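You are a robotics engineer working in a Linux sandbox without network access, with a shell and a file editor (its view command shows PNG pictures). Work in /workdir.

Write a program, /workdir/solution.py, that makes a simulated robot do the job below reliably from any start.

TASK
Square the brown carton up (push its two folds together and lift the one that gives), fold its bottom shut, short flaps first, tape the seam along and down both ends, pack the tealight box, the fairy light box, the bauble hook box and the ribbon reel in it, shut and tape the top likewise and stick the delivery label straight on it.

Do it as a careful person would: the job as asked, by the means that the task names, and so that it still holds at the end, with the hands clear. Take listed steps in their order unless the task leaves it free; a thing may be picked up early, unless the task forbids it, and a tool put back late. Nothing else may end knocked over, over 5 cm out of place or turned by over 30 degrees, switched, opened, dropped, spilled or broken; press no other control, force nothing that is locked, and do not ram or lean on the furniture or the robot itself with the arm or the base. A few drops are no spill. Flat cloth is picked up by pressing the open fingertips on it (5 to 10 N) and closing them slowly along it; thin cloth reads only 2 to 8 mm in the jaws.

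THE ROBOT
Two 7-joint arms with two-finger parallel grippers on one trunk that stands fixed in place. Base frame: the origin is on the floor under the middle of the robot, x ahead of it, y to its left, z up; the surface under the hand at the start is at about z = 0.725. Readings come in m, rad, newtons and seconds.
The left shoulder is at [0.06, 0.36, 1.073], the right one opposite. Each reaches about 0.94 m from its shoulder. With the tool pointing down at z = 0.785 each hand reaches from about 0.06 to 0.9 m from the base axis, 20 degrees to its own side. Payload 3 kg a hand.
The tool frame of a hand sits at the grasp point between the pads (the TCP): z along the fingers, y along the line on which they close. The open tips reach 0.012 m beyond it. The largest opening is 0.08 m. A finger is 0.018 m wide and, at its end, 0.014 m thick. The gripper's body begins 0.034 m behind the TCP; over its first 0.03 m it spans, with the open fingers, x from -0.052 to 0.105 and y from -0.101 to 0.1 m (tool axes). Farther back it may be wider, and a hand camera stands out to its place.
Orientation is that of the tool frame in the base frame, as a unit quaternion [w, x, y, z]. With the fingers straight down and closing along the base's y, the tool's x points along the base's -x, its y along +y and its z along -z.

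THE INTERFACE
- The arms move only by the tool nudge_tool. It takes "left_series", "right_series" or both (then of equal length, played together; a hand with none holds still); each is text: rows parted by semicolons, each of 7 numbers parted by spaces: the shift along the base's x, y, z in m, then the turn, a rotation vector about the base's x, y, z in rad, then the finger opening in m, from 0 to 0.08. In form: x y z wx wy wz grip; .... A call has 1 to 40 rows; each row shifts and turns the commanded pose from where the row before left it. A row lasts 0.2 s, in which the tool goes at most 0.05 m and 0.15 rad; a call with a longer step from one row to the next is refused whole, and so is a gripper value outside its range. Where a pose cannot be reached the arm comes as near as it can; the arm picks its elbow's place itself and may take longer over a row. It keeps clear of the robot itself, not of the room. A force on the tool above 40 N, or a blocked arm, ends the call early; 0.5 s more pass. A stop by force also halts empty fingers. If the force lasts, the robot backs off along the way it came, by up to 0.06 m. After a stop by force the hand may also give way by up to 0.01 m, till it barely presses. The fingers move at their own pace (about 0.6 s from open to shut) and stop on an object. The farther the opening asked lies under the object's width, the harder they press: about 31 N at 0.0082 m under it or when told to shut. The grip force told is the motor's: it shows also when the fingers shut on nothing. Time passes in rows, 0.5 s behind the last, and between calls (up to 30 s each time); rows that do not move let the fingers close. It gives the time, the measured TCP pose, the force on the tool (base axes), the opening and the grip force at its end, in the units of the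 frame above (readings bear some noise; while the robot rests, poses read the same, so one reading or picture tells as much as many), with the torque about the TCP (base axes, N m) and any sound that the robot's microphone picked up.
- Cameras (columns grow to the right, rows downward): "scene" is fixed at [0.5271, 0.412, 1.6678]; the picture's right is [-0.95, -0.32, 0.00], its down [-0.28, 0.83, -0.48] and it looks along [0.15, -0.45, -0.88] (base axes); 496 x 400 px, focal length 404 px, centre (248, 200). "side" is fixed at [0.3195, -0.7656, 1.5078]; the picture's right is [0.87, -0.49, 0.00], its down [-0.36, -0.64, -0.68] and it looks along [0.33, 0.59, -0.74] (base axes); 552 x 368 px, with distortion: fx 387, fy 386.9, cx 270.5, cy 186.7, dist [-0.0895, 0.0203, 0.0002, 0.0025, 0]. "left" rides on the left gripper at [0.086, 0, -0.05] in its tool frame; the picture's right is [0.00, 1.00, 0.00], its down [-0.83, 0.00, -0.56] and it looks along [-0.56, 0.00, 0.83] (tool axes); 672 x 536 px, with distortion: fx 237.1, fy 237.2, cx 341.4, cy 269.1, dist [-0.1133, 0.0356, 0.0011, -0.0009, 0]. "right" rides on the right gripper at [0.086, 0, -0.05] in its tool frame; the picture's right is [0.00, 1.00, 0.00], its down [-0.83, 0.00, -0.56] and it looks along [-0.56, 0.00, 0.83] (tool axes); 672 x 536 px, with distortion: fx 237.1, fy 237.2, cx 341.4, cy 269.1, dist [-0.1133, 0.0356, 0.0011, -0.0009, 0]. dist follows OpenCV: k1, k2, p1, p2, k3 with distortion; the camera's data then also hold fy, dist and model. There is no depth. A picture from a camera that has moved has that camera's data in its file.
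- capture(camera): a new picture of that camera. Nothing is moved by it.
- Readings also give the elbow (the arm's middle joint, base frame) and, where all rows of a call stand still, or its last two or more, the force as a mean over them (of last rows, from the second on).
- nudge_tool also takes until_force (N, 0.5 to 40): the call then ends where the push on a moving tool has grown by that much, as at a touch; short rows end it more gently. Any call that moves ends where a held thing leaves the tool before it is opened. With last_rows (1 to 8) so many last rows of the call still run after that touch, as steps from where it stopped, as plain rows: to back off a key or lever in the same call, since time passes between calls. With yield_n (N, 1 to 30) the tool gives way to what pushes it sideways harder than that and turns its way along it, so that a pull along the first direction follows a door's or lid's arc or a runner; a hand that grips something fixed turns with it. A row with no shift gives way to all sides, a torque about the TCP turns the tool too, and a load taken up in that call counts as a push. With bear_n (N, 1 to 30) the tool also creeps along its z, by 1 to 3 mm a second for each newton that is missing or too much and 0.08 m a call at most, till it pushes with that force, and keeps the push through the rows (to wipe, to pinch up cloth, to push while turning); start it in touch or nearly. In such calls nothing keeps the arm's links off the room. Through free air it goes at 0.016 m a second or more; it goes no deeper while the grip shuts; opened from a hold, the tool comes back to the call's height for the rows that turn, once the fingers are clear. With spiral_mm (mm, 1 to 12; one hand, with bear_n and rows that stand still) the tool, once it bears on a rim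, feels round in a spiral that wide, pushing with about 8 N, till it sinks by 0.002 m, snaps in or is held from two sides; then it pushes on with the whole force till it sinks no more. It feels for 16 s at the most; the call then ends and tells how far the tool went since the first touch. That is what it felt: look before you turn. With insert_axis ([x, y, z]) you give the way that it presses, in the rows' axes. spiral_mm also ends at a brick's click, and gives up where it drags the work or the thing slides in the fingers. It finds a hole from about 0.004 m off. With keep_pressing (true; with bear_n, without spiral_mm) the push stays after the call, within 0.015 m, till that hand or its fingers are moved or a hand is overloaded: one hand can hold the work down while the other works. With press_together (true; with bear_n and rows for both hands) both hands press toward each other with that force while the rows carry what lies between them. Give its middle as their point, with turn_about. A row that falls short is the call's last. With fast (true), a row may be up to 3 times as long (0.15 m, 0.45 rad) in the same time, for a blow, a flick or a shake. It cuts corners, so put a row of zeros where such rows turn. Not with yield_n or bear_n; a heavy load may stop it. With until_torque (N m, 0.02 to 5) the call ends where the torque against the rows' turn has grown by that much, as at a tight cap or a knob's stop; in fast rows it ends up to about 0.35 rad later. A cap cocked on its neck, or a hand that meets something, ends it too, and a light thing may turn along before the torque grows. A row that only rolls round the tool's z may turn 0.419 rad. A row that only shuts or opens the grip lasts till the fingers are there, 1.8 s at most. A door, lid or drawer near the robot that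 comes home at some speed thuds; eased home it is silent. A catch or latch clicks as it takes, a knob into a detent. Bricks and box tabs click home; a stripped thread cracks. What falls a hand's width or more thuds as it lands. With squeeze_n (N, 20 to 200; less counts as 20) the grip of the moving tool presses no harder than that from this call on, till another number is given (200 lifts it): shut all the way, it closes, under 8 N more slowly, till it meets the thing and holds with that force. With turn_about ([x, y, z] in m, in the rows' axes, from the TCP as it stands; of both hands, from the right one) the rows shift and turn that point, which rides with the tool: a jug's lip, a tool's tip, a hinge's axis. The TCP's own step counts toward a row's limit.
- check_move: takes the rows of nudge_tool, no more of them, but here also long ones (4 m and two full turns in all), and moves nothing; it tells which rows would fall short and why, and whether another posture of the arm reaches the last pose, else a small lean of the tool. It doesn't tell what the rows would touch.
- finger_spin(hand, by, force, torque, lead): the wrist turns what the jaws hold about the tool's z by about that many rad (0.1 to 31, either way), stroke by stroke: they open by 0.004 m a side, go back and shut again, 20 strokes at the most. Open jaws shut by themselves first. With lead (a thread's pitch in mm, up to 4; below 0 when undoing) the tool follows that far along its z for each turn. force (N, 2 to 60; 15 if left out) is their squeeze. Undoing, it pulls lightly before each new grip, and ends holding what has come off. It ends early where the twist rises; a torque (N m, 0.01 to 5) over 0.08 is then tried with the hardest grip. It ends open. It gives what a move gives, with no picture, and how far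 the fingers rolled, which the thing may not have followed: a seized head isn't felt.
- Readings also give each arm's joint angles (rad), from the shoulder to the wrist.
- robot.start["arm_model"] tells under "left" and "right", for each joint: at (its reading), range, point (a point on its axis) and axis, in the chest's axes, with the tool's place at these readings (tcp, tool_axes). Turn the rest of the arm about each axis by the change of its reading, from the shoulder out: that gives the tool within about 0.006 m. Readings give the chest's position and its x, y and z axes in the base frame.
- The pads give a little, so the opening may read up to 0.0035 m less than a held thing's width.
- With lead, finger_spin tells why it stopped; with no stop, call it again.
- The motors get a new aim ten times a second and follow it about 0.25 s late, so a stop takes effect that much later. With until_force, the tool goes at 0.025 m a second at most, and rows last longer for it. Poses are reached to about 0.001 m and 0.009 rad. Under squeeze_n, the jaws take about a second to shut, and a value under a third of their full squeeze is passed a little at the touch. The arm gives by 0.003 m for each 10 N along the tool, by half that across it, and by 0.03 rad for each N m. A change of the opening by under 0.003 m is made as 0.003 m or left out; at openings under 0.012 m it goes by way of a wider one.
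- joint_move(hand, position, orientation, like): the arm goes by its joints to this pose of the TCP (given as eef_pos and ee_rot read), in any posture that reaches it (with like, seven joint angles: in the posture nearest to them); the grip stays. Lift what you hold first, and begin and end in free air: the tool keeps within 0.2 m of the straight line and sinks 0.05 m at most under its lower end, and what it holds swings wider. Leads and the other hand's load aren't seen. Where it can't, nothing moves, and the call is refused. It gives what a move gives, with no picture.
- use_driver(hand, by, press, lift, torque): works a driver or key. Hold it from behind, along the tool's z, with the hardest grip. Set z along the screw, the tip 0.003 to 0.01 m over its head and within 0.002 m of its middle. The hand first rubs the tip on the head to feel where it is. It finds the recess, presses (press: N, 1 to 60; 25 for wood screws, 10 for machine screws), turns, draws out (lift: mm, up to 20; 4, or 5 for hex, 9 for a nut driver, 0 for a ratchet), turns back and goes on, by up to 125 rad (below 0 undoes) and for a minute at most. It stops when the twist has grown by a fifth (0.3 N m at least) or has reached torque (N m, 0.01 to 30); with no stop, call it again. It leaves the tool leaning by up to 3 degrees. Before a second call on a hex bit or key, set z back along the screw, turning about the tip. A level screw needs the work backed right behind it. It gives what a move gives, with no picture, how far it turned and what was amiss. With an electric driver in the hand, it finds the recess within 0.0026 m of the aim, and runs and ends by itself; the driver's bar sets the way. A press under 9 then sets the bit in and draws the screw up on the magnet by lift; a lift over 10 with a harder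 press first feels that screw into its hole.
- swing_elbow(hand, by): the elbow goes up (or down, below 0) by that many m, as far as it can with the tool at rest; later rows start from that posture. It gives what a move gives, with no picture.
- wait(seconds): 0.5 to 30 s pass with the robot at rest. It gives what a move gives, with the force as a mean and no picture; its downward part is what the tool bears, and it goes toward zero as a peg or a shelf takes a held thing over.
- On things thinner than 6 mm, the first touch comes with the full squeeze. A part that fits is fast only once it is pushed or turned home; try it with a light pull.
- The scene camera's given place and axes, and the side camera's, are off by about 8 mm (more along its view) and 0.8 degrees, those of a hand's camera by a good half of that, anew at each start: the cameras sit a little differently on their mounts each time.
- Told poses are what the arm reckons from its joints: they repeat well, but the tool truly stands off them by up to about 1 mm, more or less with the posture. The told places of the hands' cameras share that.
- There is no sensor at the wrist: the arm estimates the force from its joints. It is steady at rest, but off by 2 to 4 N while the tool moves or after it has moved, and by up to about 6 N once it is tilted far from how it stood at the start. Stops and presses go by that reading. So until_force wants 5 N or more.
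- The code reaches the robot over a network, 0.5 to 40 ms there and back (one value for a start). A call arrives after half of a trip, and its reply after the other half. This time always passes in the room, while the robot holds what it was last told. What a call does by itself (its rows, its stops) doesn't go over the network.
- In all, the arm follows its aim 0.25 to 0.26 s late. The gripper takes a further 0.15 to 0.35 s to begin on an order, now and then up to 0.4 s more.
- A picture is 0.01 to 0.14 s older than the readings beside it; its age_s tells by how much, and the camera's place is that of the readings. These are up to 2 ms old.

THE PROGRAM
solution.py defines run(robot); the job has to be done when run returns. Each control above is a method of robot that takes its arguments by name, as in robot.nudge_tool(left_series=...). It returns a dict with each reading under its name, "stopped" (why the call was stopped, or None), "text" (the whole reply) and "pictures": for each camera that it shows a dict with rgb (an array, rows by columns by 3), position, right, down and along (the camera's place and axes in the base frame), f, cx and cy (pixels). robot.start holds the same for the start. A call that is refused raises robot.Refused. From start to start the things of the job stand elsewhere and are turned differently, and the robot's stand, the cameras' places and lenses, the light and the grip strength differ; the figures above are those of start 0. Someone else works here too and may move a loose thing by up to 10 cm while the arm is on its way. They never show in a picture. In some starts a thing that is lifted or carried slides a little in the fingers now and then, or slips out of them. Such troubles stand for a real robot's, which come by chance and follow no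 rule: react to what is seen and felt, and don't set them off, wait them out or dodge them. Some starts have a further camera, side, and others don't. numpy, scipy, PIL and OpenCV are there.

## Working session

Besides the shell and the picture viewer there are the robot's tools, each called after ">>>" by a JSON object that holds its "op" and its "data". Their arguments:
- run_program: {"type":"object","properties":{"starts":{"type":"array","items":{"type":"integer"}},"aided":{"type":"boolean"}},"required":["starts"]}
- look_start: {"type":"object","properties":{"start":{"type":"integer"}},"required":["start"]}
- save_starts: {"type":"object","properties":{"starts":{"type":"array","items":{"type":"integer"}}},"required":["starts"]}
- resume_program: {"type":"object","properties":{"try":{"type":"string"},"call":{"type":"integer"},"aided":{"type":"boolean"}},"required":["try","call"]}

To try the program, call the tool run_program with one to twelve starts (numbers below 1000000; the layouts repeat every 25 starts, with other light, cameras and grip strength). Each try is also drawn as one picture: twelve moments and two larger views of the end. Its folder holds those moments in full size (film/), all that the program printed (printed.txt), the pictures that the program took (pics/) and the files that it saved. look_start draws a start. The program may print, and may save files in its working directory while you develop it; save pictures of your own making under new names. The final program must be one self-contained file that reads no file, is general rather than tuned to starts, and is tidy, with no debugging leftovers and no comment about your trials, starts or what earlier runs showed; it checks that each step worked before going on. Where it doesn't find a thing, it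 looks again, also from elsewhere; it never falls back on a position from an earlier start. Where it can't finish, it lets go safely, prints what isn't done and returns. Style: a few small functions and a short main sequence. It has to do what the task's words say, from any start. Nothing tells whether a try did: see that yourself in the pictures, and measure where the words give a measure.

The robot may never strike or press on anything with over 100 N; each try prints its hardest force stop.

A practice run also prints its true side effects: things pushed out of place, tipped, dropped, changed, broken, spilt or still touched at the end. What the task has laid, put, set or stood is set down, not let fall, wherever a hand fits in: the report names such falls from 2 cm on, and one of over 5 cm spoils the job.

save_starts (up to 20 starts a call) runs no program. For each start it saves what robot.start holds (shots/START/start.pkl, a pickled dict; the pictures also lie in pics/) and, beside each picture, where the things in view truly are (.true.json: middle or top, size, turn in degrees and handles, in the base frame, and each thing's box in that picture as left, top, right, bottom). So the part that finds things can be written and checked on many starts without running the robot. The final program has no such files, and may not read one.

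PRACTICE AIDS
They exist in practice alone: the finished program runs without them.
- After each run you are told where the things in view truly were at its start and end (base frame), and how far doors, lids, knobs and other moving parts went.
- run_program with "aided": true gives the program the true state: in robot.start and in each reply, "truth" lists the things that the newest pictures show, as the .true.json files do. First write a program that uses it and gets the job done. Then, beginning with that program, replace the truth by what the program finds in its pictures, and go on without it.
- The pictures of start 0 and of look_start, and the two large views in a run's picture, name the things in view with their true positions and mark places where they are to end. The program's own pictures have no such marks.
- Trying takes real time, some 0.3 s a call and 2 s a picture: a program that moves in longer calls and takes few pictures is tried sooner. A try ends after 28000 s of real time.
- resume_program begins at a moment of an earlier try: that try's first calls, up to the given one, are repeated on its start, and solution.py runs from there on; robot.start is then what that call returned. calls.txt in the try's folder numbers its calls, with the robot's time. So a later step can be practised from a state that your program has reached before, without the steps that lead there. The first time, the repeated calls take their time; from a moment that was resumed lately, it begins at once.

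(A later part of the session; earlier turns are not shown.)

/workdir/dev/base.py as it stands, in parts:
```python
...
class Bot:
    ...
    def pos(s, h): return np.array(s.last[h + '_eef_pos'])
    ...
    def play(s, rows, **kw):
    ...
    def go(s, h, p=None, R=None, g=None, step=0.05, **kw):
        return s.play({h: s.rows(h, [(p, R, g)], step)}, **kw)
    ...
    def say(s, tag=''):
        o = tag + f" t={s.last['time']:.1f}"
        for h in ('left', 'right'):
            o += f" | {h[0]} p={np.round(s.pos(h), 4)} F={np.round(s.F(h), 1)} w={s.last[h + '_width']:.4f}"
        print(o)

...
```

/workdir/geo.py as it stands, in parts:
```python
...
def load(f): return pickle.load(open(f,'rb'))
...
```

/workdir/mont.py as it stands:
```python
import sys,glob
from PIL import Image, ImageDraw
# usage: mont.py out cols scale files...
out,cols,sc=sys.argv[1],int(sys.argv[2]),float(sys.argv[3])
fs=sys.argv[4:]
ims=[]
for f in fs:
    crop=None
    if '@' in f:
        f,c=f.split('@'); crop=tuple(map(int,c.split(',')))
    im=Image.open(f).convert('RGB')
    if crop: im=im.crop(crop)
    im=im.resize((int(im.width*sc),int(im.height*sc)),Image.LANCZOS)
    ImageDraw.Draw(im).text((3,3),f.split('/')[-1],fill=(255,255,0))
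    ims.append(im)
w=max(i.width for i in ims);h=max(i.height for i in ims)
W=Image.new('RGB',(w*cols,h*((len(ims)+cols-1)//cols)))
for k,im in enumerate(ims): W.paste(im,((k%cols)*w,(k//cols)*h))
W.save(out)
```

View /workdir/v/b.png

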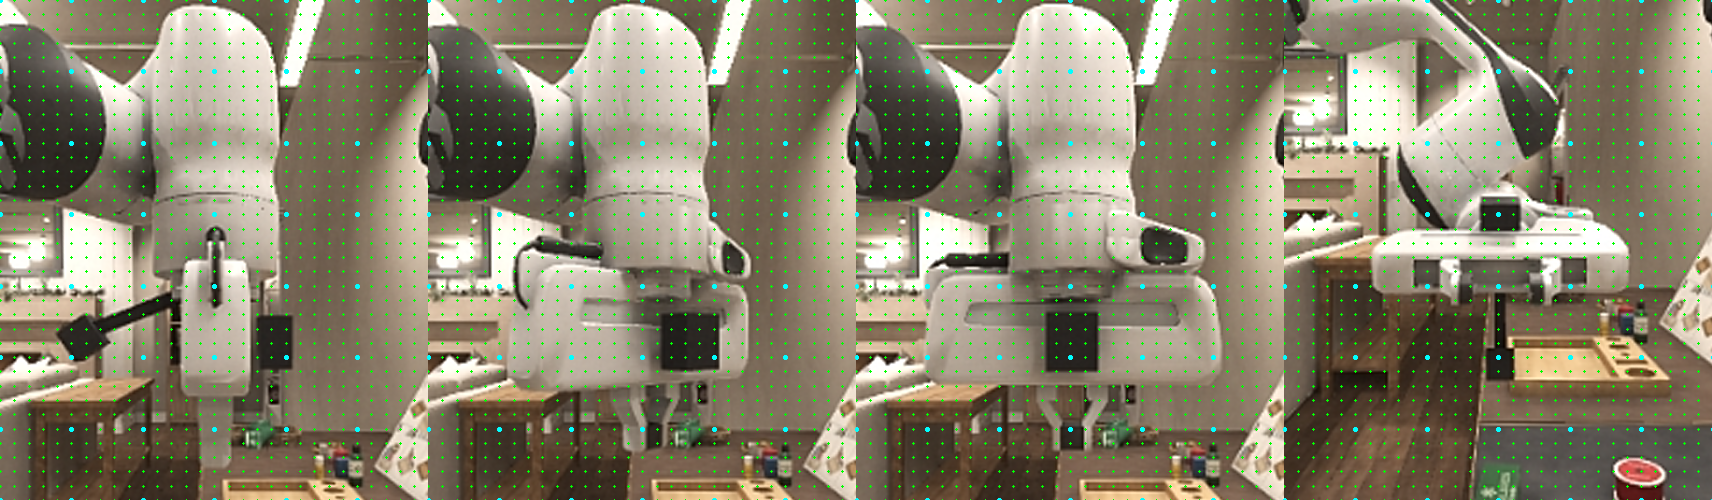

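View /workdir/v/a.png

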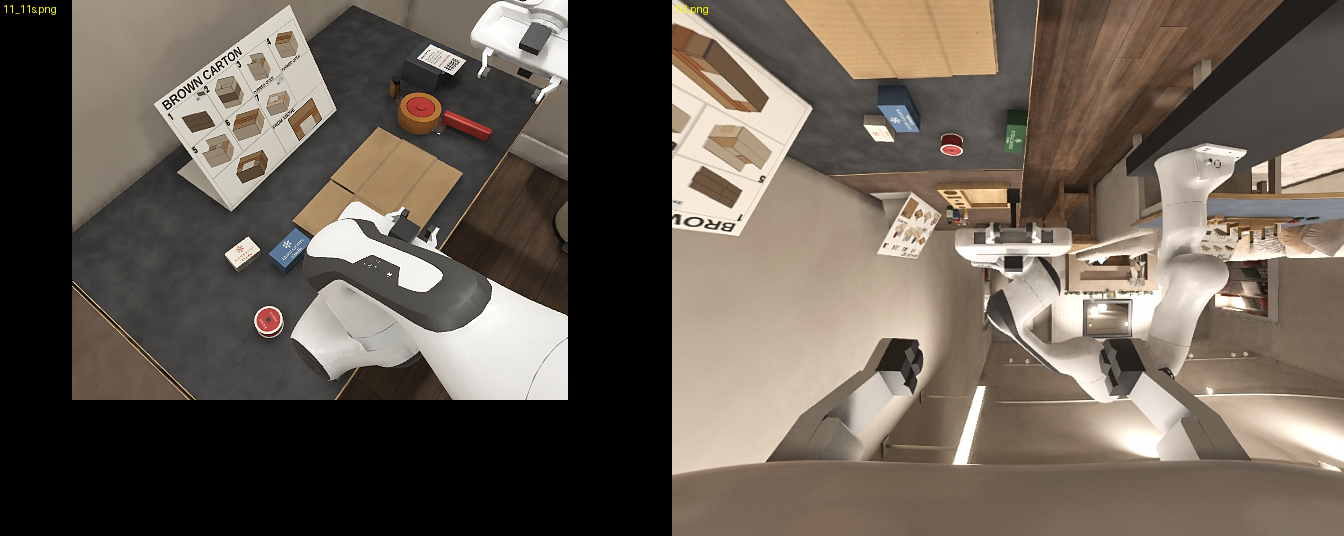

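```bash
cd /workdir; cat > kin.py <<'E'
import numpy as np, pickle
from scipy.spatial.transform import Rotation as Rot
from scipy.optimize import least_squares
S=pickle.load(open('/workdir/shots/0/start.pkl','rb'))
CH=np.array(S['chest position'])
def _rod(a,t):
    K=np.array([[0,-a[2],a[1]],[a[2],0,-a[0]],[-a[1],a[0],0]])
    return np.eye(3)+np.sin(t)*K+(1-np.cos(t))*K@K
class Arm:
    def __init__(s,h):
        m=S['arm_model'][h]; s.h=h
        s.at=np.array(m['at']); s.rng=np.array(m['range']); s.pt=np.array(m['point'])+CH; s.ax=np.array(m['axis']); s.ax/=np.linalg.norm(s.ax,axis=1)[:,None]
        s.tcp=np.array(m['tcp'])+CH; s.R0=Rot.from_matrix(np.array(m['tool_axes']).T).as_matrix()
    def fk(s,q,full=False):
        R=np.eye(3); t=np.zeros(3); P=[];A=[]
        for i in range(7):
            p=R@s.pt[i]+t; a=R@s.ax[i]; P.append(p);A.append(a)
            M=_rod(a,q[i]-s.at[i]); R=M@R; t=M@(t-p)+p
        if full: return R@s.tcp+t,R@s.R0,np.array(P),np.array(A)
        return R@s.tcp+t,R@s.R0
    def ik(s,p,R,q0,it=60,margin=0.03,qn=None):
        q=np.array(q0,float); lo=s.rng[:,0]+margin; hi=s.rng[:,1]-margin
        for k in range(it):
            p1,R1,P,A=s.fk(q,True)
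            e=np.r_[p-p1,0.3*Rot.from_matrix(R@R1.T).as_rotvec()]
            if np.linalg.norm(e)<2e-4: break
            J=np.vstack([np.cross(A,p1-P).T,0.3*A.T])
            w=np.ones(7)
            for _ in range(3):
                Jw=J*w
                dq=w*(Jw.T@np.linalg.solve(Jw@Jw.T+1e-4*np.eye(6),e))
                bad=((q<=lo+1e-6)&(dq<0))|((q>=hi-1e-6)&(dq>0))
                if not bad.any(): break
                w[bad]=0
            m=np.abs(dq).max()
            if m>0.3: dq*=0.3/m
            q=np.clip(q+dq,lo,hi)
        return q,np.linalg.norm(e)
    def margin(s,q): return np.minimum(q-s.rng[:,0],s.rng[:,1]-q)
ARM={h:Arm(h) for h in ('left','right')}
def rot(axis, deg):
    axis = np.asarray(axis, float)
    return Rot.from_rotvec(axis / np.linalg.norm(axis) * np.radians(deg)).as_matrix()
X, Y, Z = np.eye(3)
DOWN = np.diag([-1.0, 1.0, -1.0])
def follow(h,way,q=None,verbose=True):
    a=ARM[h]; q=a.at.copy() if q is None else q
    p,R=a.fk(q); worst=0
    for p1,R1 in way:
        p1=np.array(p1,float); rv=Rot.from_matrix(R1@R.T).as_rotvec(); n=int(max(np.linalg.norm(p1-p)/0.03,np.linalg.norm(rv)/0.1))+1
        w=0
        for k in range(1,n+1):
            q,e=a.ik(p+(p1-p)*k/n,Rot.from_rotvec(rv*k/n).as_matrix()@R,q); w=max(w,e)
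        p,R=p1,R1; worst=max(worst,w)
        if verbose:
            P=a.fk(q,True)[2]
            print(h[0],p1.round(3),f'err {w:.4f} end {e:.4f}',q.round(2),'elb',P[3].round(2),'wr',P[5].round(2))
    return q,worst
E
python3 - <<'E'
from kin import *
print(ARM['left'].fk([0.178, -0.225, 0.03, 2.377, 0.007, 0.99, 0.204]))
for yaw in (90,-90):
  print(yaw)
  follow('left',[([0.7,0.0,0.9],rot(Z,yaw)@DOWN),([0.7,0.0,0.74],rot(X,-20)@rot(Z,yaw)@DOWN),([0.7,0.0,0.76],rot(X,-60)@rot(Z,yaw)@DOWN),([0.7,0.0,0.79],rot(X,-85)@rot(Z,yaw)@DOWN)])
  follow('right',[([0.7,-0.3,0.9],rot(Z,yaw)@DOWN),([0.7,-0.38,0.74],rot(X,20)@rot(Z,yaw)@DOWN),([0.7,-0.28,0.85],rot(X,60)@rot(Z,yaw)@DOWN),([0.7,-0.2,0.87],rot(X,85)@rot(Z,yaw)@DOWN)])
E
python3 - <<'E'
import json,glob
for i in (2,9,11,14,18,22):
    T={}
    for f in glob.glob(f'/workdir/shots/{i}/pics/*.true.json'):
        for t in json.load(open(f))['things']: T[t['name']]=t
    print(i,{k:(v['centre'],v['yaw']) for k,v in T.items() if k in ('brown carton','label feeder','red tape gun')})
E
```

```text
(array([0.51396647, 0.26369443, 1.05048014]), array([[-9.99999827e-01, -5.25296547e-04, -2.65254398e-04],
       [-5.25548761e-04,  9.99999409e-01,  9.51663184e-04],
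       [ 2.64754336e-04,  9.51802423e-04, -9.99999512e-01]]))
90
l [0.7 0.  0.9] err 0.0000 end 0.0000 [ 0.58  0.77 -0.09  1.37  0.07  1.    2.05] elb [0.3  0.21 1.24] wr [0.62 0.04 1.11]
l [0.7  0.   0.74] err 0.0000 end 0.0000 [0.35 1.01 0.16 1.45 0.34 0.57 1.72] elb [0.35 0.24 1.17] wr [0.61 0.08 0.93]
l [0.7  0.   0.76] err 0.0000 end 0.0000 [-0.21  1.22  0.76  1.51  0.71  0.54  1.02] elb [0.38 0.37 1.13] wr [0.62 0.16 0.9 ]
l [0.7  0.   0.79] err 0.0000 end 0.0000 [-0.4   1.44  0.96  1.46  0.8   0.76  0.78] elb [0.38 0.42 1.07] wr [0.64 0.2  0.87]
r [ 0.7 -0.3  0.9] err 0.0002 end 0.0000 [-0.04  0.49  0.14  1.85 -0.09  0.81 -1.42] elb [ 0.28 -0.36  1.31] wr [ 0.61 -0.31  1.11]
r [ 0.7  -0.38  0.74] err 0.0000 end 0.0000 [-0.38  0.86  0.32  1.76  0.19  0.61 -1.89] elb [ 0.34 -0.44  1.22] wr [ 0.62 -0.42  0.94]
r [ 0.7  -0.28  0.85] err 0.0000 end 0.0000 [-0.73  0.91  0.74  1.75  0.59  0.93 -2.16] elb [ 0.31 -0.51  1.22] wr [ 0.63 -0.43  1.  ]
r [ 0.7  -0.2   0.87] err 0.0000 end 0.0000 [-0.77  1.16  0.9   1.69  0.77  1.03 -2.3 ] elb [ 0.33 -0.53  1.15] wr [ 0.63 -0.4   0.95]
-90
l [0.7 0.  0.9] err 0.0000 end 0.0000 [ 0.32  0.78  0.27  1.37 -0.22  1.02 -0.95] elb [0.32 0.25 1.24] wr [0.63 0.05 1.11]
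l [0.7  0.   0.74] err 0.0000 end 0.0000 [ 0.12  1.06  0.42  1.46 -0.07  0.54 -1.19] elb [0.37 0.29 1.16] wr [0.62 0.1  0.92]
l [0.7  0.   0.76] err 0.0000 end 0.0000 [-0.4   1.43  1.    1.55  0.13  0.44 -1.79] elb [0.38 0.42 1.07] wr [0.61 0.17 0.88]
l [0.7  0.   0.79] err 0.0000 end 0.0000 [-0.55  1.7   1.2   1.5   0.29  0.62 -2.11] elb [0.36 0.46 1.  ] wr [0.62 0.2  0.85]
r [ 0.7 -0.3  0.9] err 0.0002 end 0.0000 [ 0.19  0.49 -0.1   1.85  0.06  0.81  1.62] elb [ 0.28 -0.33  1.31] wr [ 0.61 -0.3   1.11]
r [ 0.7  -0.38  0.74] err 0.0000 end 0.0000 [-0.2   0.83  0.12  1.75  0.43  0.65  1.1 ] elb [ 0.34 -0.41  1.23] wr [ 0.62 -0.41  0.95]
r [ 0.7  -0.28  0.85] err 0.0000 end 0.0000 [-0.51  0.8   0.48  1.73  0.83  1.04  0.86] elb [ 0.32 -0.46  1.24] wr [ 0.63 -0.43  1.  ]
r [ 0.7  -0.2   0.87] err 0.0000 end 0.0000 [-0.58  0.99  0.65  1.67  1.04  1.19  0.73] elb [ 0.34 -0.48  1.19] wr [ 0.64 -0.4   0.95]
2 {'brown carton': ([0.69, -0.105, 0.727], -98.0)}
9 {'brown carton': ([0.701, -0.12, 0.727], -90.0), 'red tape gun': ([0.725, -0.483, 0.754], 5.0)}
11 {'brown carton': ([0.701, -0.07, 0.727], -90.0)}
14 {'brown carton': ([0.68, -0.015, 0.727], -92.0)}
18 {'brown carton': ([0.701, -0.12, 0.727], -90.0)}
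22 {'brown carton': ([0.719, -0.097, 0.727], -90.0), 'red tape gun': ([0.757, -0.479, 0.754], 0.0)}
```

```bash
cd /workdir; cat >> dev/base.py <<'E'

def both(b, wl, wr, step=0.05, turn=0.14, **kw):
    """waypoints for both hands, reached together"""
    cur = {h: (b.pos(h), b.R(h)) for h in ('left', 'right')}
    rows = {'left': [], 'right': []}
    for a, c in zip(wl, wr):
        d = {}
        for h, w in (('left', a), ('right', c)):
            p, R = cur[h]
            p1 = p if w[0] is None else np.array(w[0], float)
            R1 = R if len(w) < 2 or w[1] is None else w[1]
            if len(w) > 2 and w[2] is not None: b.grip[h] = w[2]
            d[h] = (p1 - p, Rot.from_matrix(R1 @ R.T).as_rotvec()); cur[h] = (p1, R1)
        n = max(1, int(np.ceil(max(max(np.linalg.norm(v[0]) / (step * .98), np.linalg.norm(v[1]) / turn) for v in d.values()))))
        for h in d: rows[h] += [np.r_[d[h][0] / n, d[h][1] / n, b.grip[h]]] * n
    return b.play(rows, **kw)

def truth(b):
    t = b.last.get('truth') or []
    return {x['name']: x for x in (t['things'] if isinstance(t, dict) else t)}

def show(b, tag='', extra=()):
    T = truth(b)
    o = tag
    for n, t in T.items():
        if n == 'brown carton' or n in extra: o += f" [{n} {t['centre']} yaw {t['yaw']} tilt {t['tilt']}]"
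    o += ' ' + ' '.join(f"{''.join(w[0] + w[1] for w in n.split()[2:])}={t['now']:.0f}" for n, t in sorted(T.items()) if 'now' in t)
    print(o)

def cap(b, cam, name=None):
    r = b.r.capture(camera=cam); b.last = r
    pic = r['pictures'][cam]
    if name:
        import pickle
        cv2.imwrite(name + '.png', pic['rgb'][..., ::-1])
        pickle.dump(dict(pic), open(name + '.pkl', 'wb'))
    return pic
E
cat > dev/e1.py <<'E'
def run(robot):
    b = Bot(robot)
    T = truth(b); c = np.array(T['brown carton']['centre']); x = c[0]; y0 = c[1] + 0.11; zt = 0.725
    RL = rot(Z, 90) @ DOWN      # camera toward -y
    RR = rot(Z, -90) @ DOWN     # camera toward +y
    print(RL[:, 0], RR[:, 0])
    zl = zt + 0.014
    both(b, [([x, y0 + 0.02, 0.85], RL, 0.05), ([x, y0 + 0.02, zl],)], [([x, y0 - 0.37 - 0.018, 0.85], RR, 0.05), ([x, y0 - 0.37 - 0.018, zl + 0.002],)])
    b.say('down'); cap(b, 'left', 'a0'); cap(b, 'right', 'a1')
    b.go('left', [x, y0 + 0.009, zl], step=0.005); b.say('l'); show(b)
    b.go('right', [x, y0 - 0.37 + 0.003, zl + 0.002], step=0.002, until_force=6); b.say('touch'); show(b)
    p0 = b.pos('right')
    def rp(th, drop): 
        a = np.radians(th)
        return p0 + [0, 0.15 * (1 - np.cos(a)), 0.15 * (np.sin(a) - np.sin(np.radians(2))) - drop]
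    def lp(th):
        tilt = max(0, th - 20)
        R = rot(X, -tilt) @ RL
        a = np.radians(tilt)
        h = max(0.002, 0.052 * np.sin(a) - 0.057 * np.cos(a) + 0.006, 0.009 * np.sin(a) + 0.002)
        hh = h + 0.009 * np.sin(a)
        edge = np.array([x, y0 - max(0, hh - 0.004) / np.tan(np.radians(max(th, 30))) * (th > 60), zt + hh])
        return edge - R @ [0.009, 0, 0.012], R
    for ths in ([4, 6, 8, 11, 15], [20, 25, 30, 35, 40, 45], [50, 55, 60, 65, 70], [75, 80, 85, 90]):
        both(b, [lp(t) for t in ths], [(rp(t, min(0.012, t * 0.0004)),) for t in ths], step=0.008)
        b.say(f'th {ths[-1]}'); cap(b, 'side', f's{ths[-1]}'); show(b)
    b.last = robot.wait(seconds=2); b.say('w')
    b.go('right', b.pos('right') + [0, -0.02, 0], step=0.005); cap(b, 'side', 'r1'); show(b, 'back2')
    b.go('right', b.pos('right') + [0, -0.04, -0.0], step=0.005); cap(b, 'side', 'r2'); show(b, 'back6')
    b.go('right', b.pos('right') + [0, -0.04, 0.1], step=0.01); cap(b, 'side', 'r3'); show(b, 'free')
    b.last = robot.wait(seconds=10);  cap(b, 'side', 'r4'); show(b, 'later')
E
cat dev/base.py dev/e1.py > solution.py
```

```text
(no output)
```

>>> {"op": "run_program", "data": {"starts": [18], "aided": true}}

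```text
start 18: the program crashed; ended at 4 s after 3 calls; force stops 0; side effects: none; picture: runs/006_start18/film.png
truly, at the start (base frame, m): brown carton middle [0.701, -0.12, 0.727], turned -90.0 degrees; tealight box middle [0.569, 0.19, 0.743], turned 88.0 degrees; brown carton inside top [0.656, -0.12, 0.803], turned -90.0 degrees; fairy light box middle [0.695, 0.219, 0.745], turned -19.0 degrees; bauble hook box middle [0.781, 0.293, 0.737], turned -85.0 degrees; ribbon reel middle [0.818, 0.058, 0.74], turned 21.0 degrees; delivery label middle [0.801, -0.645, 0.8], turned -90.0 degrees; brown carton back bottom flap middle [0.612, -0.27, 0.736], turned to 0.0 degrees (shut 90.0, open 0.0); brown carton front bottom flap middle [0.612, -0.12, 0.727], turned to 0.0 degrees (shut 90.0, open 0.0); brown carton left bottom flap middle [0.616, -0.085, 0.733], turned to 0.0 degrees (shut 90.0, open 0.0); brown carton back wall middle [0.701, -0.27, 0.736], turned to 178.0 degrees (shut 90.0, open 0.0); brown carton left wall middle [0.701, -0.085, 0.733], turned to 2.0 degrees (shut 90.0, open 0.0); brown carton back top flap middle [0.79, -0.27, 0.736], turned to 0.0 degrees (shut 90.0, open 0.0); brown carton front top flap middle [0.79, -0.12, 0.727], turned to 0.0 degrees (shut 90.0, open 0.0); brown carton left top flap middle [0.786, -0.085, 0.733], turned to 0.0 degrees (shut 90.0, open 0.0)
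truly, at the end (base frame, m): tealight box middle [0.569, 0.19, 0.743], turned 88.0 degrees; brown carton inside top [0.656, -0.12, 0.803], turned -90.0 degrees; fairy light box middle [0.695, 0.219, 0.745], turned -19.0 degrees; bauble hook box middle [0.781, 0.293, 0.737], turned -85.0 degrees; ribbon reel middle [0.818, 0.058, 0.74], turned 21.0 degrees; delivery label middle [0.801, -0.645, 0.8], turned -90.0 degrees; red tape gun middle [0.725, -0.483, 0.754], turned 5.0 degrees; brown carton left wall middle [0.701, -0.085, 0.733], turned to 2.0 degrees (shut 90.0, open 0.0); brown carton left bottom flap middle [0.616, -0.085, 0.733], turned to 0.0 degrees (shut 90.0, open 0.0); brown carton back wall middle [0.701, -0.27, 0.736], turned to 178.0 degrees (shut 90.0, open 0.0); brown carton left top flap middle [0.786, -0.085, 0.733], turned to 0.0 degrees (shut 90.0, open 0.0); brown carton back bottom flap middle [0.612, -0.27, 0.736], turned to 0.0 degrees (shut 90.0, open 0.0); brown carton back top flap middle [0.79, -0.27, 0.736], turned to 0.0 degrees (shut 90.0, open 0.0); brown carton front bottom flap middle [0.612, -0.12, 0.727], turned to 0.0 degrees (shut 90.0, open 0.0); label feeder middle [0.827, -0.645, 0.762], turned -90.0 degrees; carton leaflet middle [1.055, -0.155, 0.858], turned -90.0 degrees
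truly, parts that move: brown carton back bottom flap turns from 90 (shut) to 0 (open) degrees: 0 at the start, 0 to 0 on the way, 0 at the end; brown carton front bottom flap turns from 90 (shut) to 0 (open) degrees: 0 at the start, 0 to 0 on the way, 0 at the end; brown carton left bottom flap turns from 90 (shut) to 0 (open) degrees: 0 at the start, 0 to 0 on the way, 0 at the end; brown carton back wall turns from 90 (shut) to 0 (open) degrees: 178 at the start, 178 to 178 on the way, 178 at the end; brown carton left wall turns from 90 (shut) to 0 (open) degrees: 2 at the start, 2 to 2 on the way, 2 at the end; brown carton back top flap turns from 90 (shut) to 0 (open) degrees: 0 at the start, 0 to 0 on the way, 0 at the end; brown carton front top flap turns from 90 (shut) to 0 (open) degrees: 0 at the start, 0 to 0 on the way, 0 at the end; brown carton left top flap turns from 90 (shut) to 0 (open) degrees: 0 at the start, 0 to 0 on the way, 0 at the end
[-2.22044605e-16 -1.00000000e+00  0.00000000e+00] [-2.22044605e-16  1.00000000e+00  0.00000000e+00]
down t=4.3 | l p=[0.7003 0.0106 0.7393] F=[0.9 2.6 0. ] w=0.0501 | r p=[ 0.7007 -0.3981  0.7412] F=[-0.1 -0.4  0.9] w=0.0501
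Traceback (most recent call last):
  File "solution.py", line 120, in run
    b.go('left', [x, y0 + 0.009, zl], step=0.005); b.say('l'); show(b)
    ~~~~^^^^^^^^^^^^^^^^^^^^^^^^^^^^^^^^^^^^^^^^^
  File "solution.py", line 52, in go
    return s.play({h: s.rows(h, [(p, R, g)], step)}, **kw)
                      ~~~~~~^^^^^^^^^^^^^^^^^^^^^^
  File "solution.py", line 29, in rows
    p, R = s.pos(h), s.R(h)
           ~~~~~^^^
  File "solution.py", line 25, in pos
    def pos(s, h): return np.array(s.last[h + '_eef_pos'])
                                   ~~~~~~^^^^^^^^^^^^^^^^
KeyError: 'left_eef_pos'
```

```bash
cd /workdir; python3 - <<'E'
s=open('dev/base.py').read()
s=s.replace("r = b.r.capture(camera=cam); b.last = r\n","r = b.r.capture(camera=cam); b.last = dict(b.last, truth=r.get('truth'))\n")
open('dev/base.py','w').write(s)
E
cat dev/base.py dev/e1.py > solution.py
```

```text
(no output)
```

>>> {"op": "run_program", "data": {"starts": [18], "aided": true}}

```text
start 18: the program ran to its end; ended at 37 s after 22 calls; force stops 1, the hardest at 47 N; side effects: none; picture: runs/007_start18/film.png
truly, at the start (base frame, m): brown carton middle [0.701, -0.12, 0.727], turned -90.0 degrees; tealight box middle [0.569, 0.19, 0.743], turned 88.0 degrees; brown carton inside top [0.656, -0.12, 0.803], turned -90.0 degrees; fairy light box middle [0.695, 0.219, 0.745], turned -19.0 degrees; bauble hook box middle [0.781, 0.293, 0.737], turned -85.0 degrees; ribbon reel middle [0.818, 0.058, 0.74], turned 21.0 degrees; delivery label middle [0.801, -0.645, 0.8], turned -90.0 degrees; brown carton back bottom flap middle [0.612, -0.27, 0.736], turned to 0.0 degrees (shut 90.0, open 0.0); brown carton front bottom flap middle [0.612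, -0.12, 0.727], turned to 0.0 degrees (shut 90.0, open 0.0); brown carton left bottom flap middle [0.616, -0.085, 0.733], turned to 0.0 degrees (shut 90.0, open 0.0); brown carton back wall middle [0.701, -0.27, 0.736], turned to 178.0 degrees (shut 90.0, open 0.0); brown carton left wall middle [0.701, -0.085, 0.733], turned to 2.0 degrees (shut 90.0, open 0.0); brown carton back top flap middle [0.79, -0.27, 0.736], turned to 0.0 degrees (shut 90.0, open 0.0); brown carton front top flap middle [0.79, -0.12, 0.727], turned to 0.0 degrees (shut 90.0, open 0.0); brown carton left top flap middle [0.786, -0.085, 0.733], turned to 0.0 degrees (shut 90.0, open 0.0)
truly, at the end (base frame, m): tealight box middle [0.569, 0.19, 0.743], turned 88.0 degrees; brown carton inside top [0.657, -0.111, 0.803], turned -90.0 degrees; fairy light box middle [0.695, 0.219, 0.745], turned -19.0 degrees; bauble hook box middle [0.781, 0.293, 0.737], turned -85.0 degrees; ribbon reel middle [0.818, 0.058, 0.74], turned 21.0 degrees; delivery label middle [0.801, -0.645, 0.8], turned -90.0 degrees; brown carton left wall middle [0.702, -0.075, 0.735], turned to 3.5 degrees (shut 90.0, open 0.0); brown carton left bottom flap middle [0.617, -0.076, 0.735], turned to 0.0 degrees (shut 90.0, open 0.0); brown carton left top flap middle [0.787, -0.075, 0.735], turned to 0.0 degrees (shut 90.0, open 0.0); brown carton front bottom flap middle [0.613, -0.111, 0.727], turned to 0.3 degrees (shut 90.0, open 0.0); brown carton front top flap middle [0.791, -0.11, 0.727], turned to 0.0 degrees (shut 90.0, open 0.0); brown carton back wall middle [0.702, -0.26, 0.74], turned to 176.5 degrees (shut 90.0, open 0.0); brown carton back bottom flap middle [0.614, -0.261, 0.74], turned to -0.0 degrees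 (shut 90.0, open 0.0); brown carton back top flap middle [0.791, -0.26, 0.74], turned to -0.0 degrees (shut 90.0, open 0.0); red tape gun middle [0.725, -0.483, 0.754], turned 5.0 degrees; carton leaflet middle [1.055, -0.155, 0.858], turned -90.0 degrees
truly, parts that move: brown carton back bottom flap turns from 90 (shut) to 0 (open) degrees: 0 at the start, 0 to 0 on the way, -0 at the end; brown carton front bottom flap turns from 90 (shut) to 0 (open) degrees: 0 at the start, 0 to 0.3 on the way, 0.3 at the end; brown carton left bottom flap turns from 90 (shut) to 0 (open) degrees: 0 at the start, 0 to 0 on the way, 0 at the end; brown carton back wall turns from 90 (shut) to 0 (open) degrees: 178 at the start, 176.5 to 178 on the way, 176.5 at the end; brown carton left wall turns from 90 (shut) to 0 (open) degrees: 2 at the start, 2 to 3.5 on the way, 3.5 at the end; brown carton back top flap turns from 90 (shut) to 0 (open) degrees: 0 at the start, 0 to 0 on the way, -0 at the end; brown carton front top flap turns from 90 (shut) to 0 (open) degrees: 0 at the start, 0 to 0 on the way, 0 at the end; brown carton left top flap turns from 90 (shut) to 0 (open) degrees: 0 at the start, 0 to 0 on the way, 0 at the end
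[-0.4  0.7 -0.1] w=0.0501 | r p=[ 0.7009 -0.3985  0.7411] F=[1.4 0.3 0.4] w=0.0501
 [brown carton [0.701, -0.12, 0.727] yaw -90.0 tilt 0] babofl=0 batofl=0 bawa=178 frbofl=0 frtofl=0 lebofl=0 letofl=0 lewa=2
   stopped: stopped in row 10 (right hand): the force on the tool changed by as much as was asked; the commanded pose now lies on the row's line, as far along as the tool got
touch t=7.5 | l p=[0.7012 0.0012 0.7395] F=[ 1.   1.8 -1.1] w=0.0501 | r p=[ 0.7012 -0.3857  0.7411] F=[ 0.3 -1.2 -1. ] w=0.0501
 [brown carton [0.701, -0.117, 0.727] yaw -90.0 tilt 0] babofl=0 batofl=0 bawa=178 frbofl=0 frtofl=0 lebofl=0 letofl=0 lewa=2
th 15 t=9.2 | l p=[0.7016 0.0013 0.7394] F=[-0.3  5.9 -0.9] w=0.0501 | r p=[ 0.7013 -0.384   0.7692] F=[ 1.  -6.3 -0.3] w=0.0501
 [brown carton [0.702, -0.116, 0.735] yaw -90.0 tilt 4] babofl=0 batofl=0 bawa=178 frbofl=0 frtofl=0 lebofl=0 letofl=0 lewa=2
th 45 t=12.2 | l p=[0.7049 0.0188 0.74  ] F=[-1.9 31.7  2.8] w=0.0501 | r p=[ 0.7026 -0.3596  0.8344] F=[  1.7 -38.4   8.9] w=0.0501
 [brown carton [0.704, -0.1, 0.758] yaw -90.0 tilt 14] babofl=0 batofl=0 bawa=178 frbofl=0 frtofl=0 lebofl=0 letofl=0 lewa=2 ribofl=-0
   stopped: stopped in row 2 (right hand): the force on the tool passed its limit at 47 N (the readings are from after the stop); the commanded pose is now the measured one
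th 70 t=13.1 | l p=[0.705  0.0193 0.74  ] F=[ 1.6 -2.2  0.4] w=0.0501 | r p=[ 0.7027 -0.357   0.8352] F=[0.3 0.5 0.5] w=0.0501
 [brown carton [0.702, -0.106, 0.727] yaw -90.0 tilt 0] babofl=-0 bawa=177 frbofl=0 frtofl=-0 lebofl=0 letofl=0 lewa=3 ribofl=-0
th 90 t=17.2 | l p=[0.7014 0.0045 0.7656] F=[ 2.  -0.5  0.2] w=0.0501 | r p=[ 0.7014 -0.2369  0.8735] F=[ 0.7 -0.7  0.4] w=0.0501
 [brown carton [0.702, -0.11, 0.727] yaw -90.0 tilt 0] babofl=-0 batofl=-0 bawa=176 frbofl=0 frtofl=0 lebofl=0 letofl=0 lewa=4
w t=19.8 | l p=[0.7016 0.0047 0.7654] F=[ 1.9  1.2 -0.4] w=0.0501 | r p=[ 0.7014 -0.2371  0.8735] F=[ 0.8 -0.6  0.4] w=0.0501
back2 [brown carton [0.702, -0.11, 0.727] yaw -90.0 tilt 0] babofl=-0 batofl=-0 bawa=176 frbofl=0 frtofl=0 lebofl=0 letofl=0 lewa=4
back6 [brown carton [0.702, -0.11, 0.727] yaw -90.0 tilt 0] babofl=-0 batofl=-0 bawa=176 frbofl=0 frtofl=0 lebofl=0 letofl=0 lewa=4
free [brown carton [0.702, -0.11, 0.727] yaw -90.0 tilt 0] babofl=-0 batofl=-0 bawa=176 frbofl=0 frtofl=0 lebofl=0 letofl=0 lewa=4
later [brown carton [0.702, -0.11, 0.727] yaw -90.0 tilt 0] babofl=-0 batofl=-0 bawa=176 frbofl=0 frtofl=0 lebofl=0 letofl=0 lewa=4
```

```bash
cd /workdir; r=runs/007_start18; python3 mont.py v/a.png 2 1.2 $r/a0.png $r/a1.png $r/s45.png $r/s70.png; cat $r/printed.txt | head -5
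```

```text
[-2.22044605e-16 -1.00000000e+00  0.00000000e+00] [-2.22044605e-16  1.00000000e+00  0.00000000e+00]
down t=3.7 | l p=[0.7011 0.0102 0.7392] F=[ 0.9  1.8 -1.5] w=0.0501 | r p=[ 0.7011 -0.3987  0.7409] F=[1.5 0.3 0.3] w=0.0501
l t=5.0 | l p=[ 7.008e-01 -7.000e-04  7.394e-01] F=[-0.4  0.7 -0.1] w=0.0501 | r p=[ 0.7009 -0.3985  0.7411] F=[1.4 0.3 0.4] w=0.0501
 [brown carton [0.701, -0.12, 0.727] yaw -90.0 tilt 0] babofl=0 batofl=0 bawa=178 frbofl=0 frtofl=0 lebofl=0 letofl=0 lewa=2
   stopped: stopped in row 10 (right hand): the force on the tool changed by as much as was asked; the commanded pose now lies on the row's line, as far along as the tool got
```

View /workdir/v/a.png

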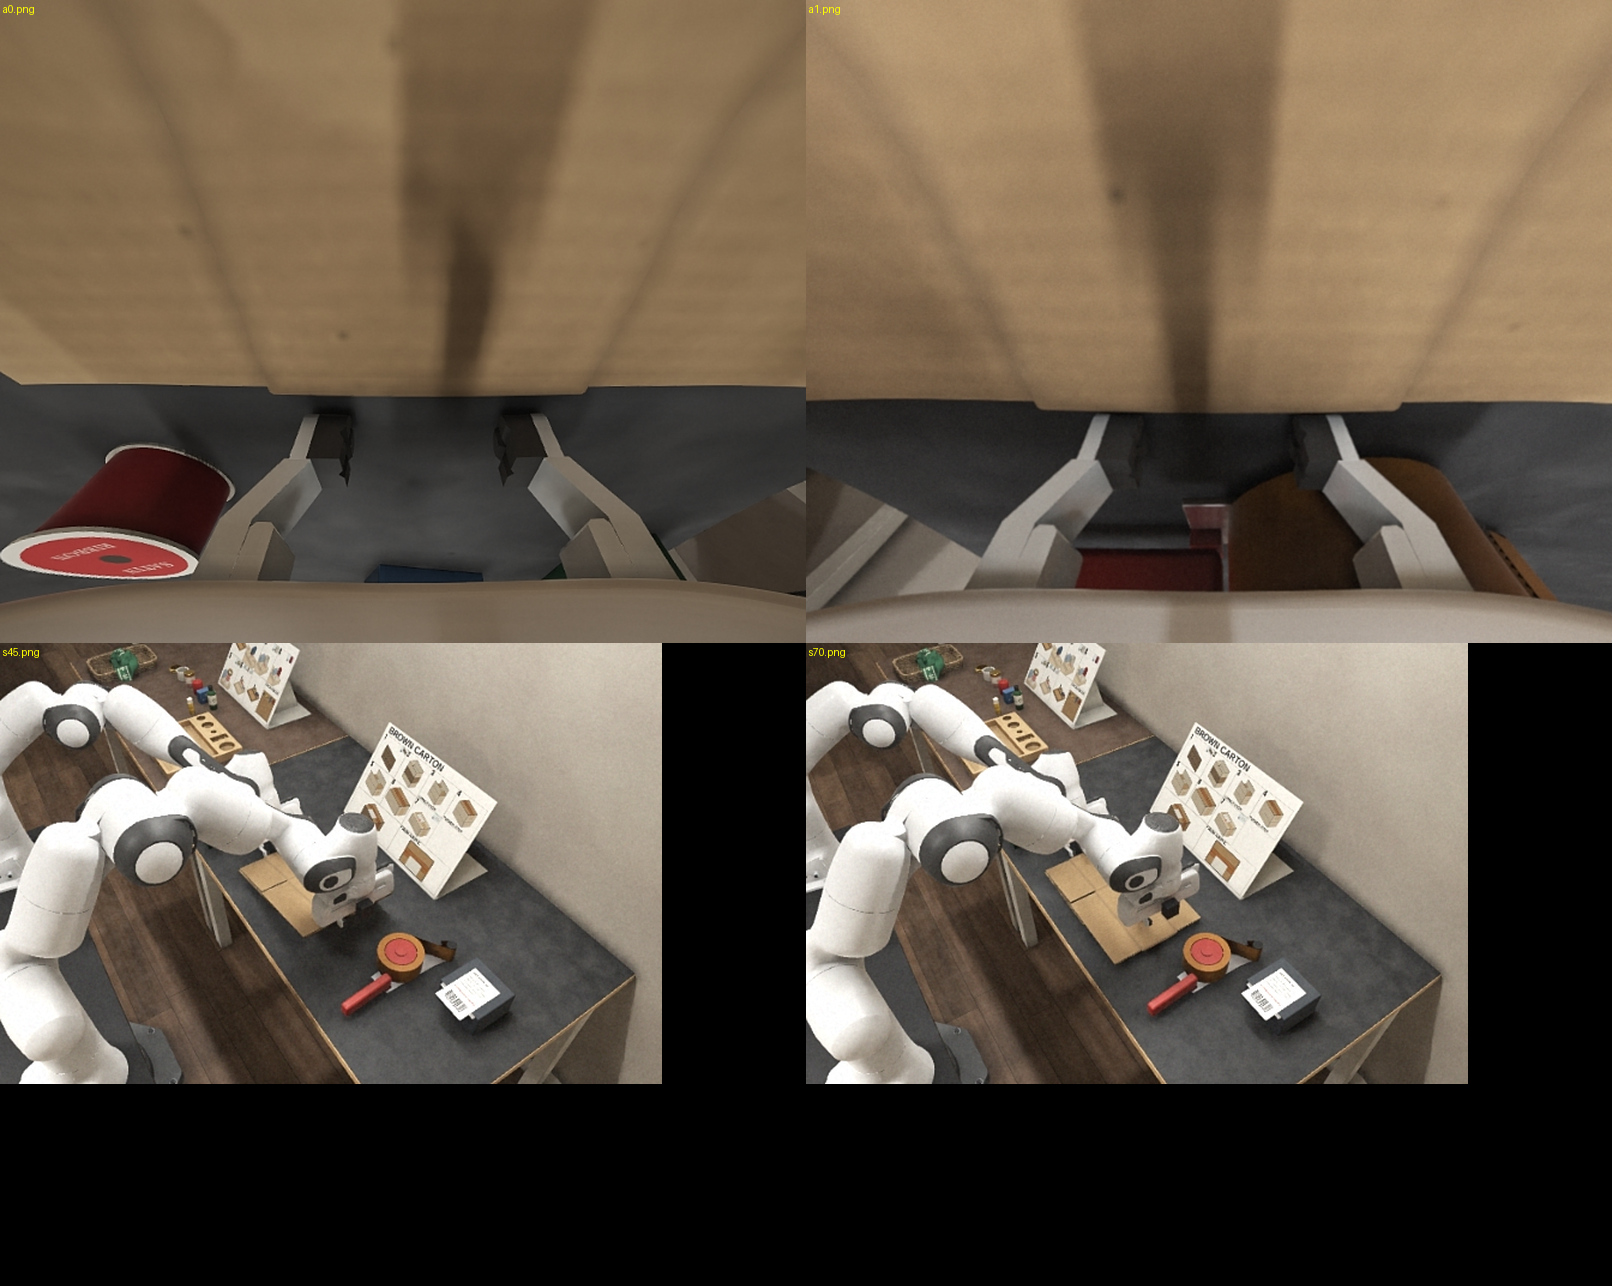

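```bash
cd /workdir; cat > dev/base.py <<'E'
import time
import numpy as np
import cv2
from scipy.spatial.transform import Rotation as Rot
np.set_printoptions(suppress=True, linewidth=200)

def quat_R(q):
    return Rot.from_quat([q[1], q[2], q[3], q[0]]).as_matrix()

def R_quat(R):
    x, y, z, w = Rot.from_matrix(R).as_quat()
    return [w, x, y, z]

def rot(axis, deg):
    axis = np.asarray(axis, float)
    return Rot.from_rotvec(axis / np.linalg.norm(axis) * np.radians(deg)).as_matrix()

X, Y, Z = np.eye(3)
DOWN = np.diag([-1.0, 1.0, -1.0])
H = ('left', 'right')
def V(*a): return np.array(a, float)

class Bot:
    def __init__(s, robot):
        s.r = robot
        s.last = robot.start
        if 'left_eef_pos' not in s.last: s.last = robot.wait(seconds=0.5)
        s.grip = {h: min(0.08, max(0, s.last[h + '_width'] if s.last[h + '_finger_force'] < 5 else 0)) for h in H}
        s.cmd = {h: (s.pos(h), s.R(h)) for h in H}
    def pos(s, h): return np.array(s.last[h + '_eef_pos'])
    def R(s, h): return quat_R(s.last[h + '_ee_rot'])
    def F(s, h): return np.array(s.last[h + '_ft_force'])
    def move(s, step=0.05, turn=0.14, kw={}, **ways):
        cur = dict(s.cmd)
        rows = {h: [] for h in ways}
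        for k in range(max(len(w) for w in ways.values())):
            d = {}
            for h, way in ways.items():
                w = way[k] if k < len(way) else (None,)
                p, R = cur[h]
                p1 = p if w[0] is None else np.array(w[0], float)
                R1 = R if len(w) < 2 or w[1] is None else w[1]
                if len(w) > 2 and w[2] is not None: s.grip[h] = w[2]
                d[h] = (p1 - p, Rot.from_matrix(R1 @ R.T).as_rotvec()); cur[h] = (p1, R1)
            n = max(1, int(np.ceil(max(max(np.linalg.norm(v[0]) / (step * .98), np.linalg.norm(v[1]) / turn) for v in d.values()))))
            for h in d: rows[h] += [np.r_[d[h][0] / n, d[h][1] / n, s.grip[h]]] * n
        for i in range(0, len(next(iter(rows.values()))), 40):
            a = {h + '_series': '; '.join(' '.join(f'{x:.6f}' for x in r) for r in v[i:i + 40]) for h, v in rows.items()}
            s.last = s.r.nudge_tool(**a, **kw)
            if s.last['stopped']:
                print('   stopped:', s.last['stopped'][:110])
                break
        short = [l for l in s.last['text'].split('\n') if 'short' in l]
        if short: print('   ', short[0][:200])
        for h in ways:
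            s.cmd[h] = (s.pos(h), s.R(h)) if s.last['stopped'] or short or 'bear_n' in kw or 'yield_n' in kw else cur[h]
        return s.last
    def go(s, h, p=None, R=None, g=None, step=0.05, turn=0.14, **kw):
        return s.move(step, turn, kw, **{h: [(p, R, g)]})
    def by(s, h, d, R=None, g=None, step=0.05, **kw):
        return s.go(h, s.cmd[h][0] + d, R, g, step, **kw)
    def wait(s, t): s.last = s.r.wait(seconds=t)
    def say(s, tag=''):
        o = tag
        for h in H:
            o += f" |{h[0]} {np.round(s.pos(h), 4)} F{np.round(s.F(h), 0).astype(int)} w{s.last[h + '_width']*1000:.1f}"
        print(o)

def look_pose(target, dirn, dist, right=None):
    a = np.array(dirn, float); a /= np.linalg.norm(a)
    r = np.array(right if right is not None else Y, float); r = r - a * (r @ a); r /= np.linalg.norm(r)
    d = np.cross(a, r)
    C = np.c_[r, d, a]
    Ct = np.c_[[0, 1, 0], [-0.8268, 0, -0.5626], [-0.5626, 0, 0.8268]]
    R = C @ Ct.T
    return np.array(target) - a * dist - R @ np.array([0.086, 0, -0.05]), R

def truth(b):
    t = b.last.get('truth') or []
    return {x['name']: x for x in (t['things'] if isinstance(t, dict) else t)}

def show(b, tag='', extra=()):
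    T = truth(b)
    o = tag
    for n, t in T.items():
        if n == 'brown carton' or n in extra: o += f" [{n[:8]} {t['centre']} y{t['yaw']:.0f} t{t['tilt']}]"
    o += ' ' + ' '.join(f"{''.join(w[0].upper() if i == 0 else w[:2] for i, w in enumerate(n.split()[2:4]))}={t['now']:.0f}" if 'flap' in n else f"{n.split()[2][0]}W={t['now']:.1f}" for n, t in sorted(T.items()) if 'now' in t)
    print(o)

def cap(b, cam, name=None):
    r = b.r.capture(camera=cam); b.last = dict(b.last, truth=r.get('truth'))
    pic = r['pictures'][cam]
    if name:
        import pickle
        cv2.imwrite(name + '.png', pic['rgb'][..., ::-1])
        pickle.dump(dict(pic), open(name + '.pkl', 'wb'))
    return pic
E
cat > dev/e1.py <<'E'
def run(robot):
    b = Bot(robot)
    T = truth(b); c = np.array(T['brown carton']['centre']); x = c[0]; y0 = c[1] + 0.11; zt = 0.725
    RL = rot(Z, 90) @ DOWN      # camera toward -y
    RR = rot(Z, -90) @ DOWN     # camera toward +y
    zl = zt + 0.013
    b.move(left=[([x, y0 + 0.02, 0.85], RL, 0.05), ([x, y0 + 0.02, zl],)], right=[([x, y0 - 0.37 - 0.018, 0.85], RR, 0.05), ([x, y0 - 0.37 - 0.018, zl],)])
    b.move(0.005, left=[([x, y0 + 0.010, zl],)], right=[([x, y0 - 0.37 - 0.010, zl],)]); b.say('near'); show(b)
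    for i in range(22):
        b.by('right', V(0, 0.001, 0)); b.say(f'{i}'); show(b)
        if b.last['stopped']: break
    cap(b, 'side', 's'); cap(b, 'right', 'r'); cap(b, 'left', 'l')
E
cat dev/base.py dev/e1.py > solution.py
```

```text
(no output)
```

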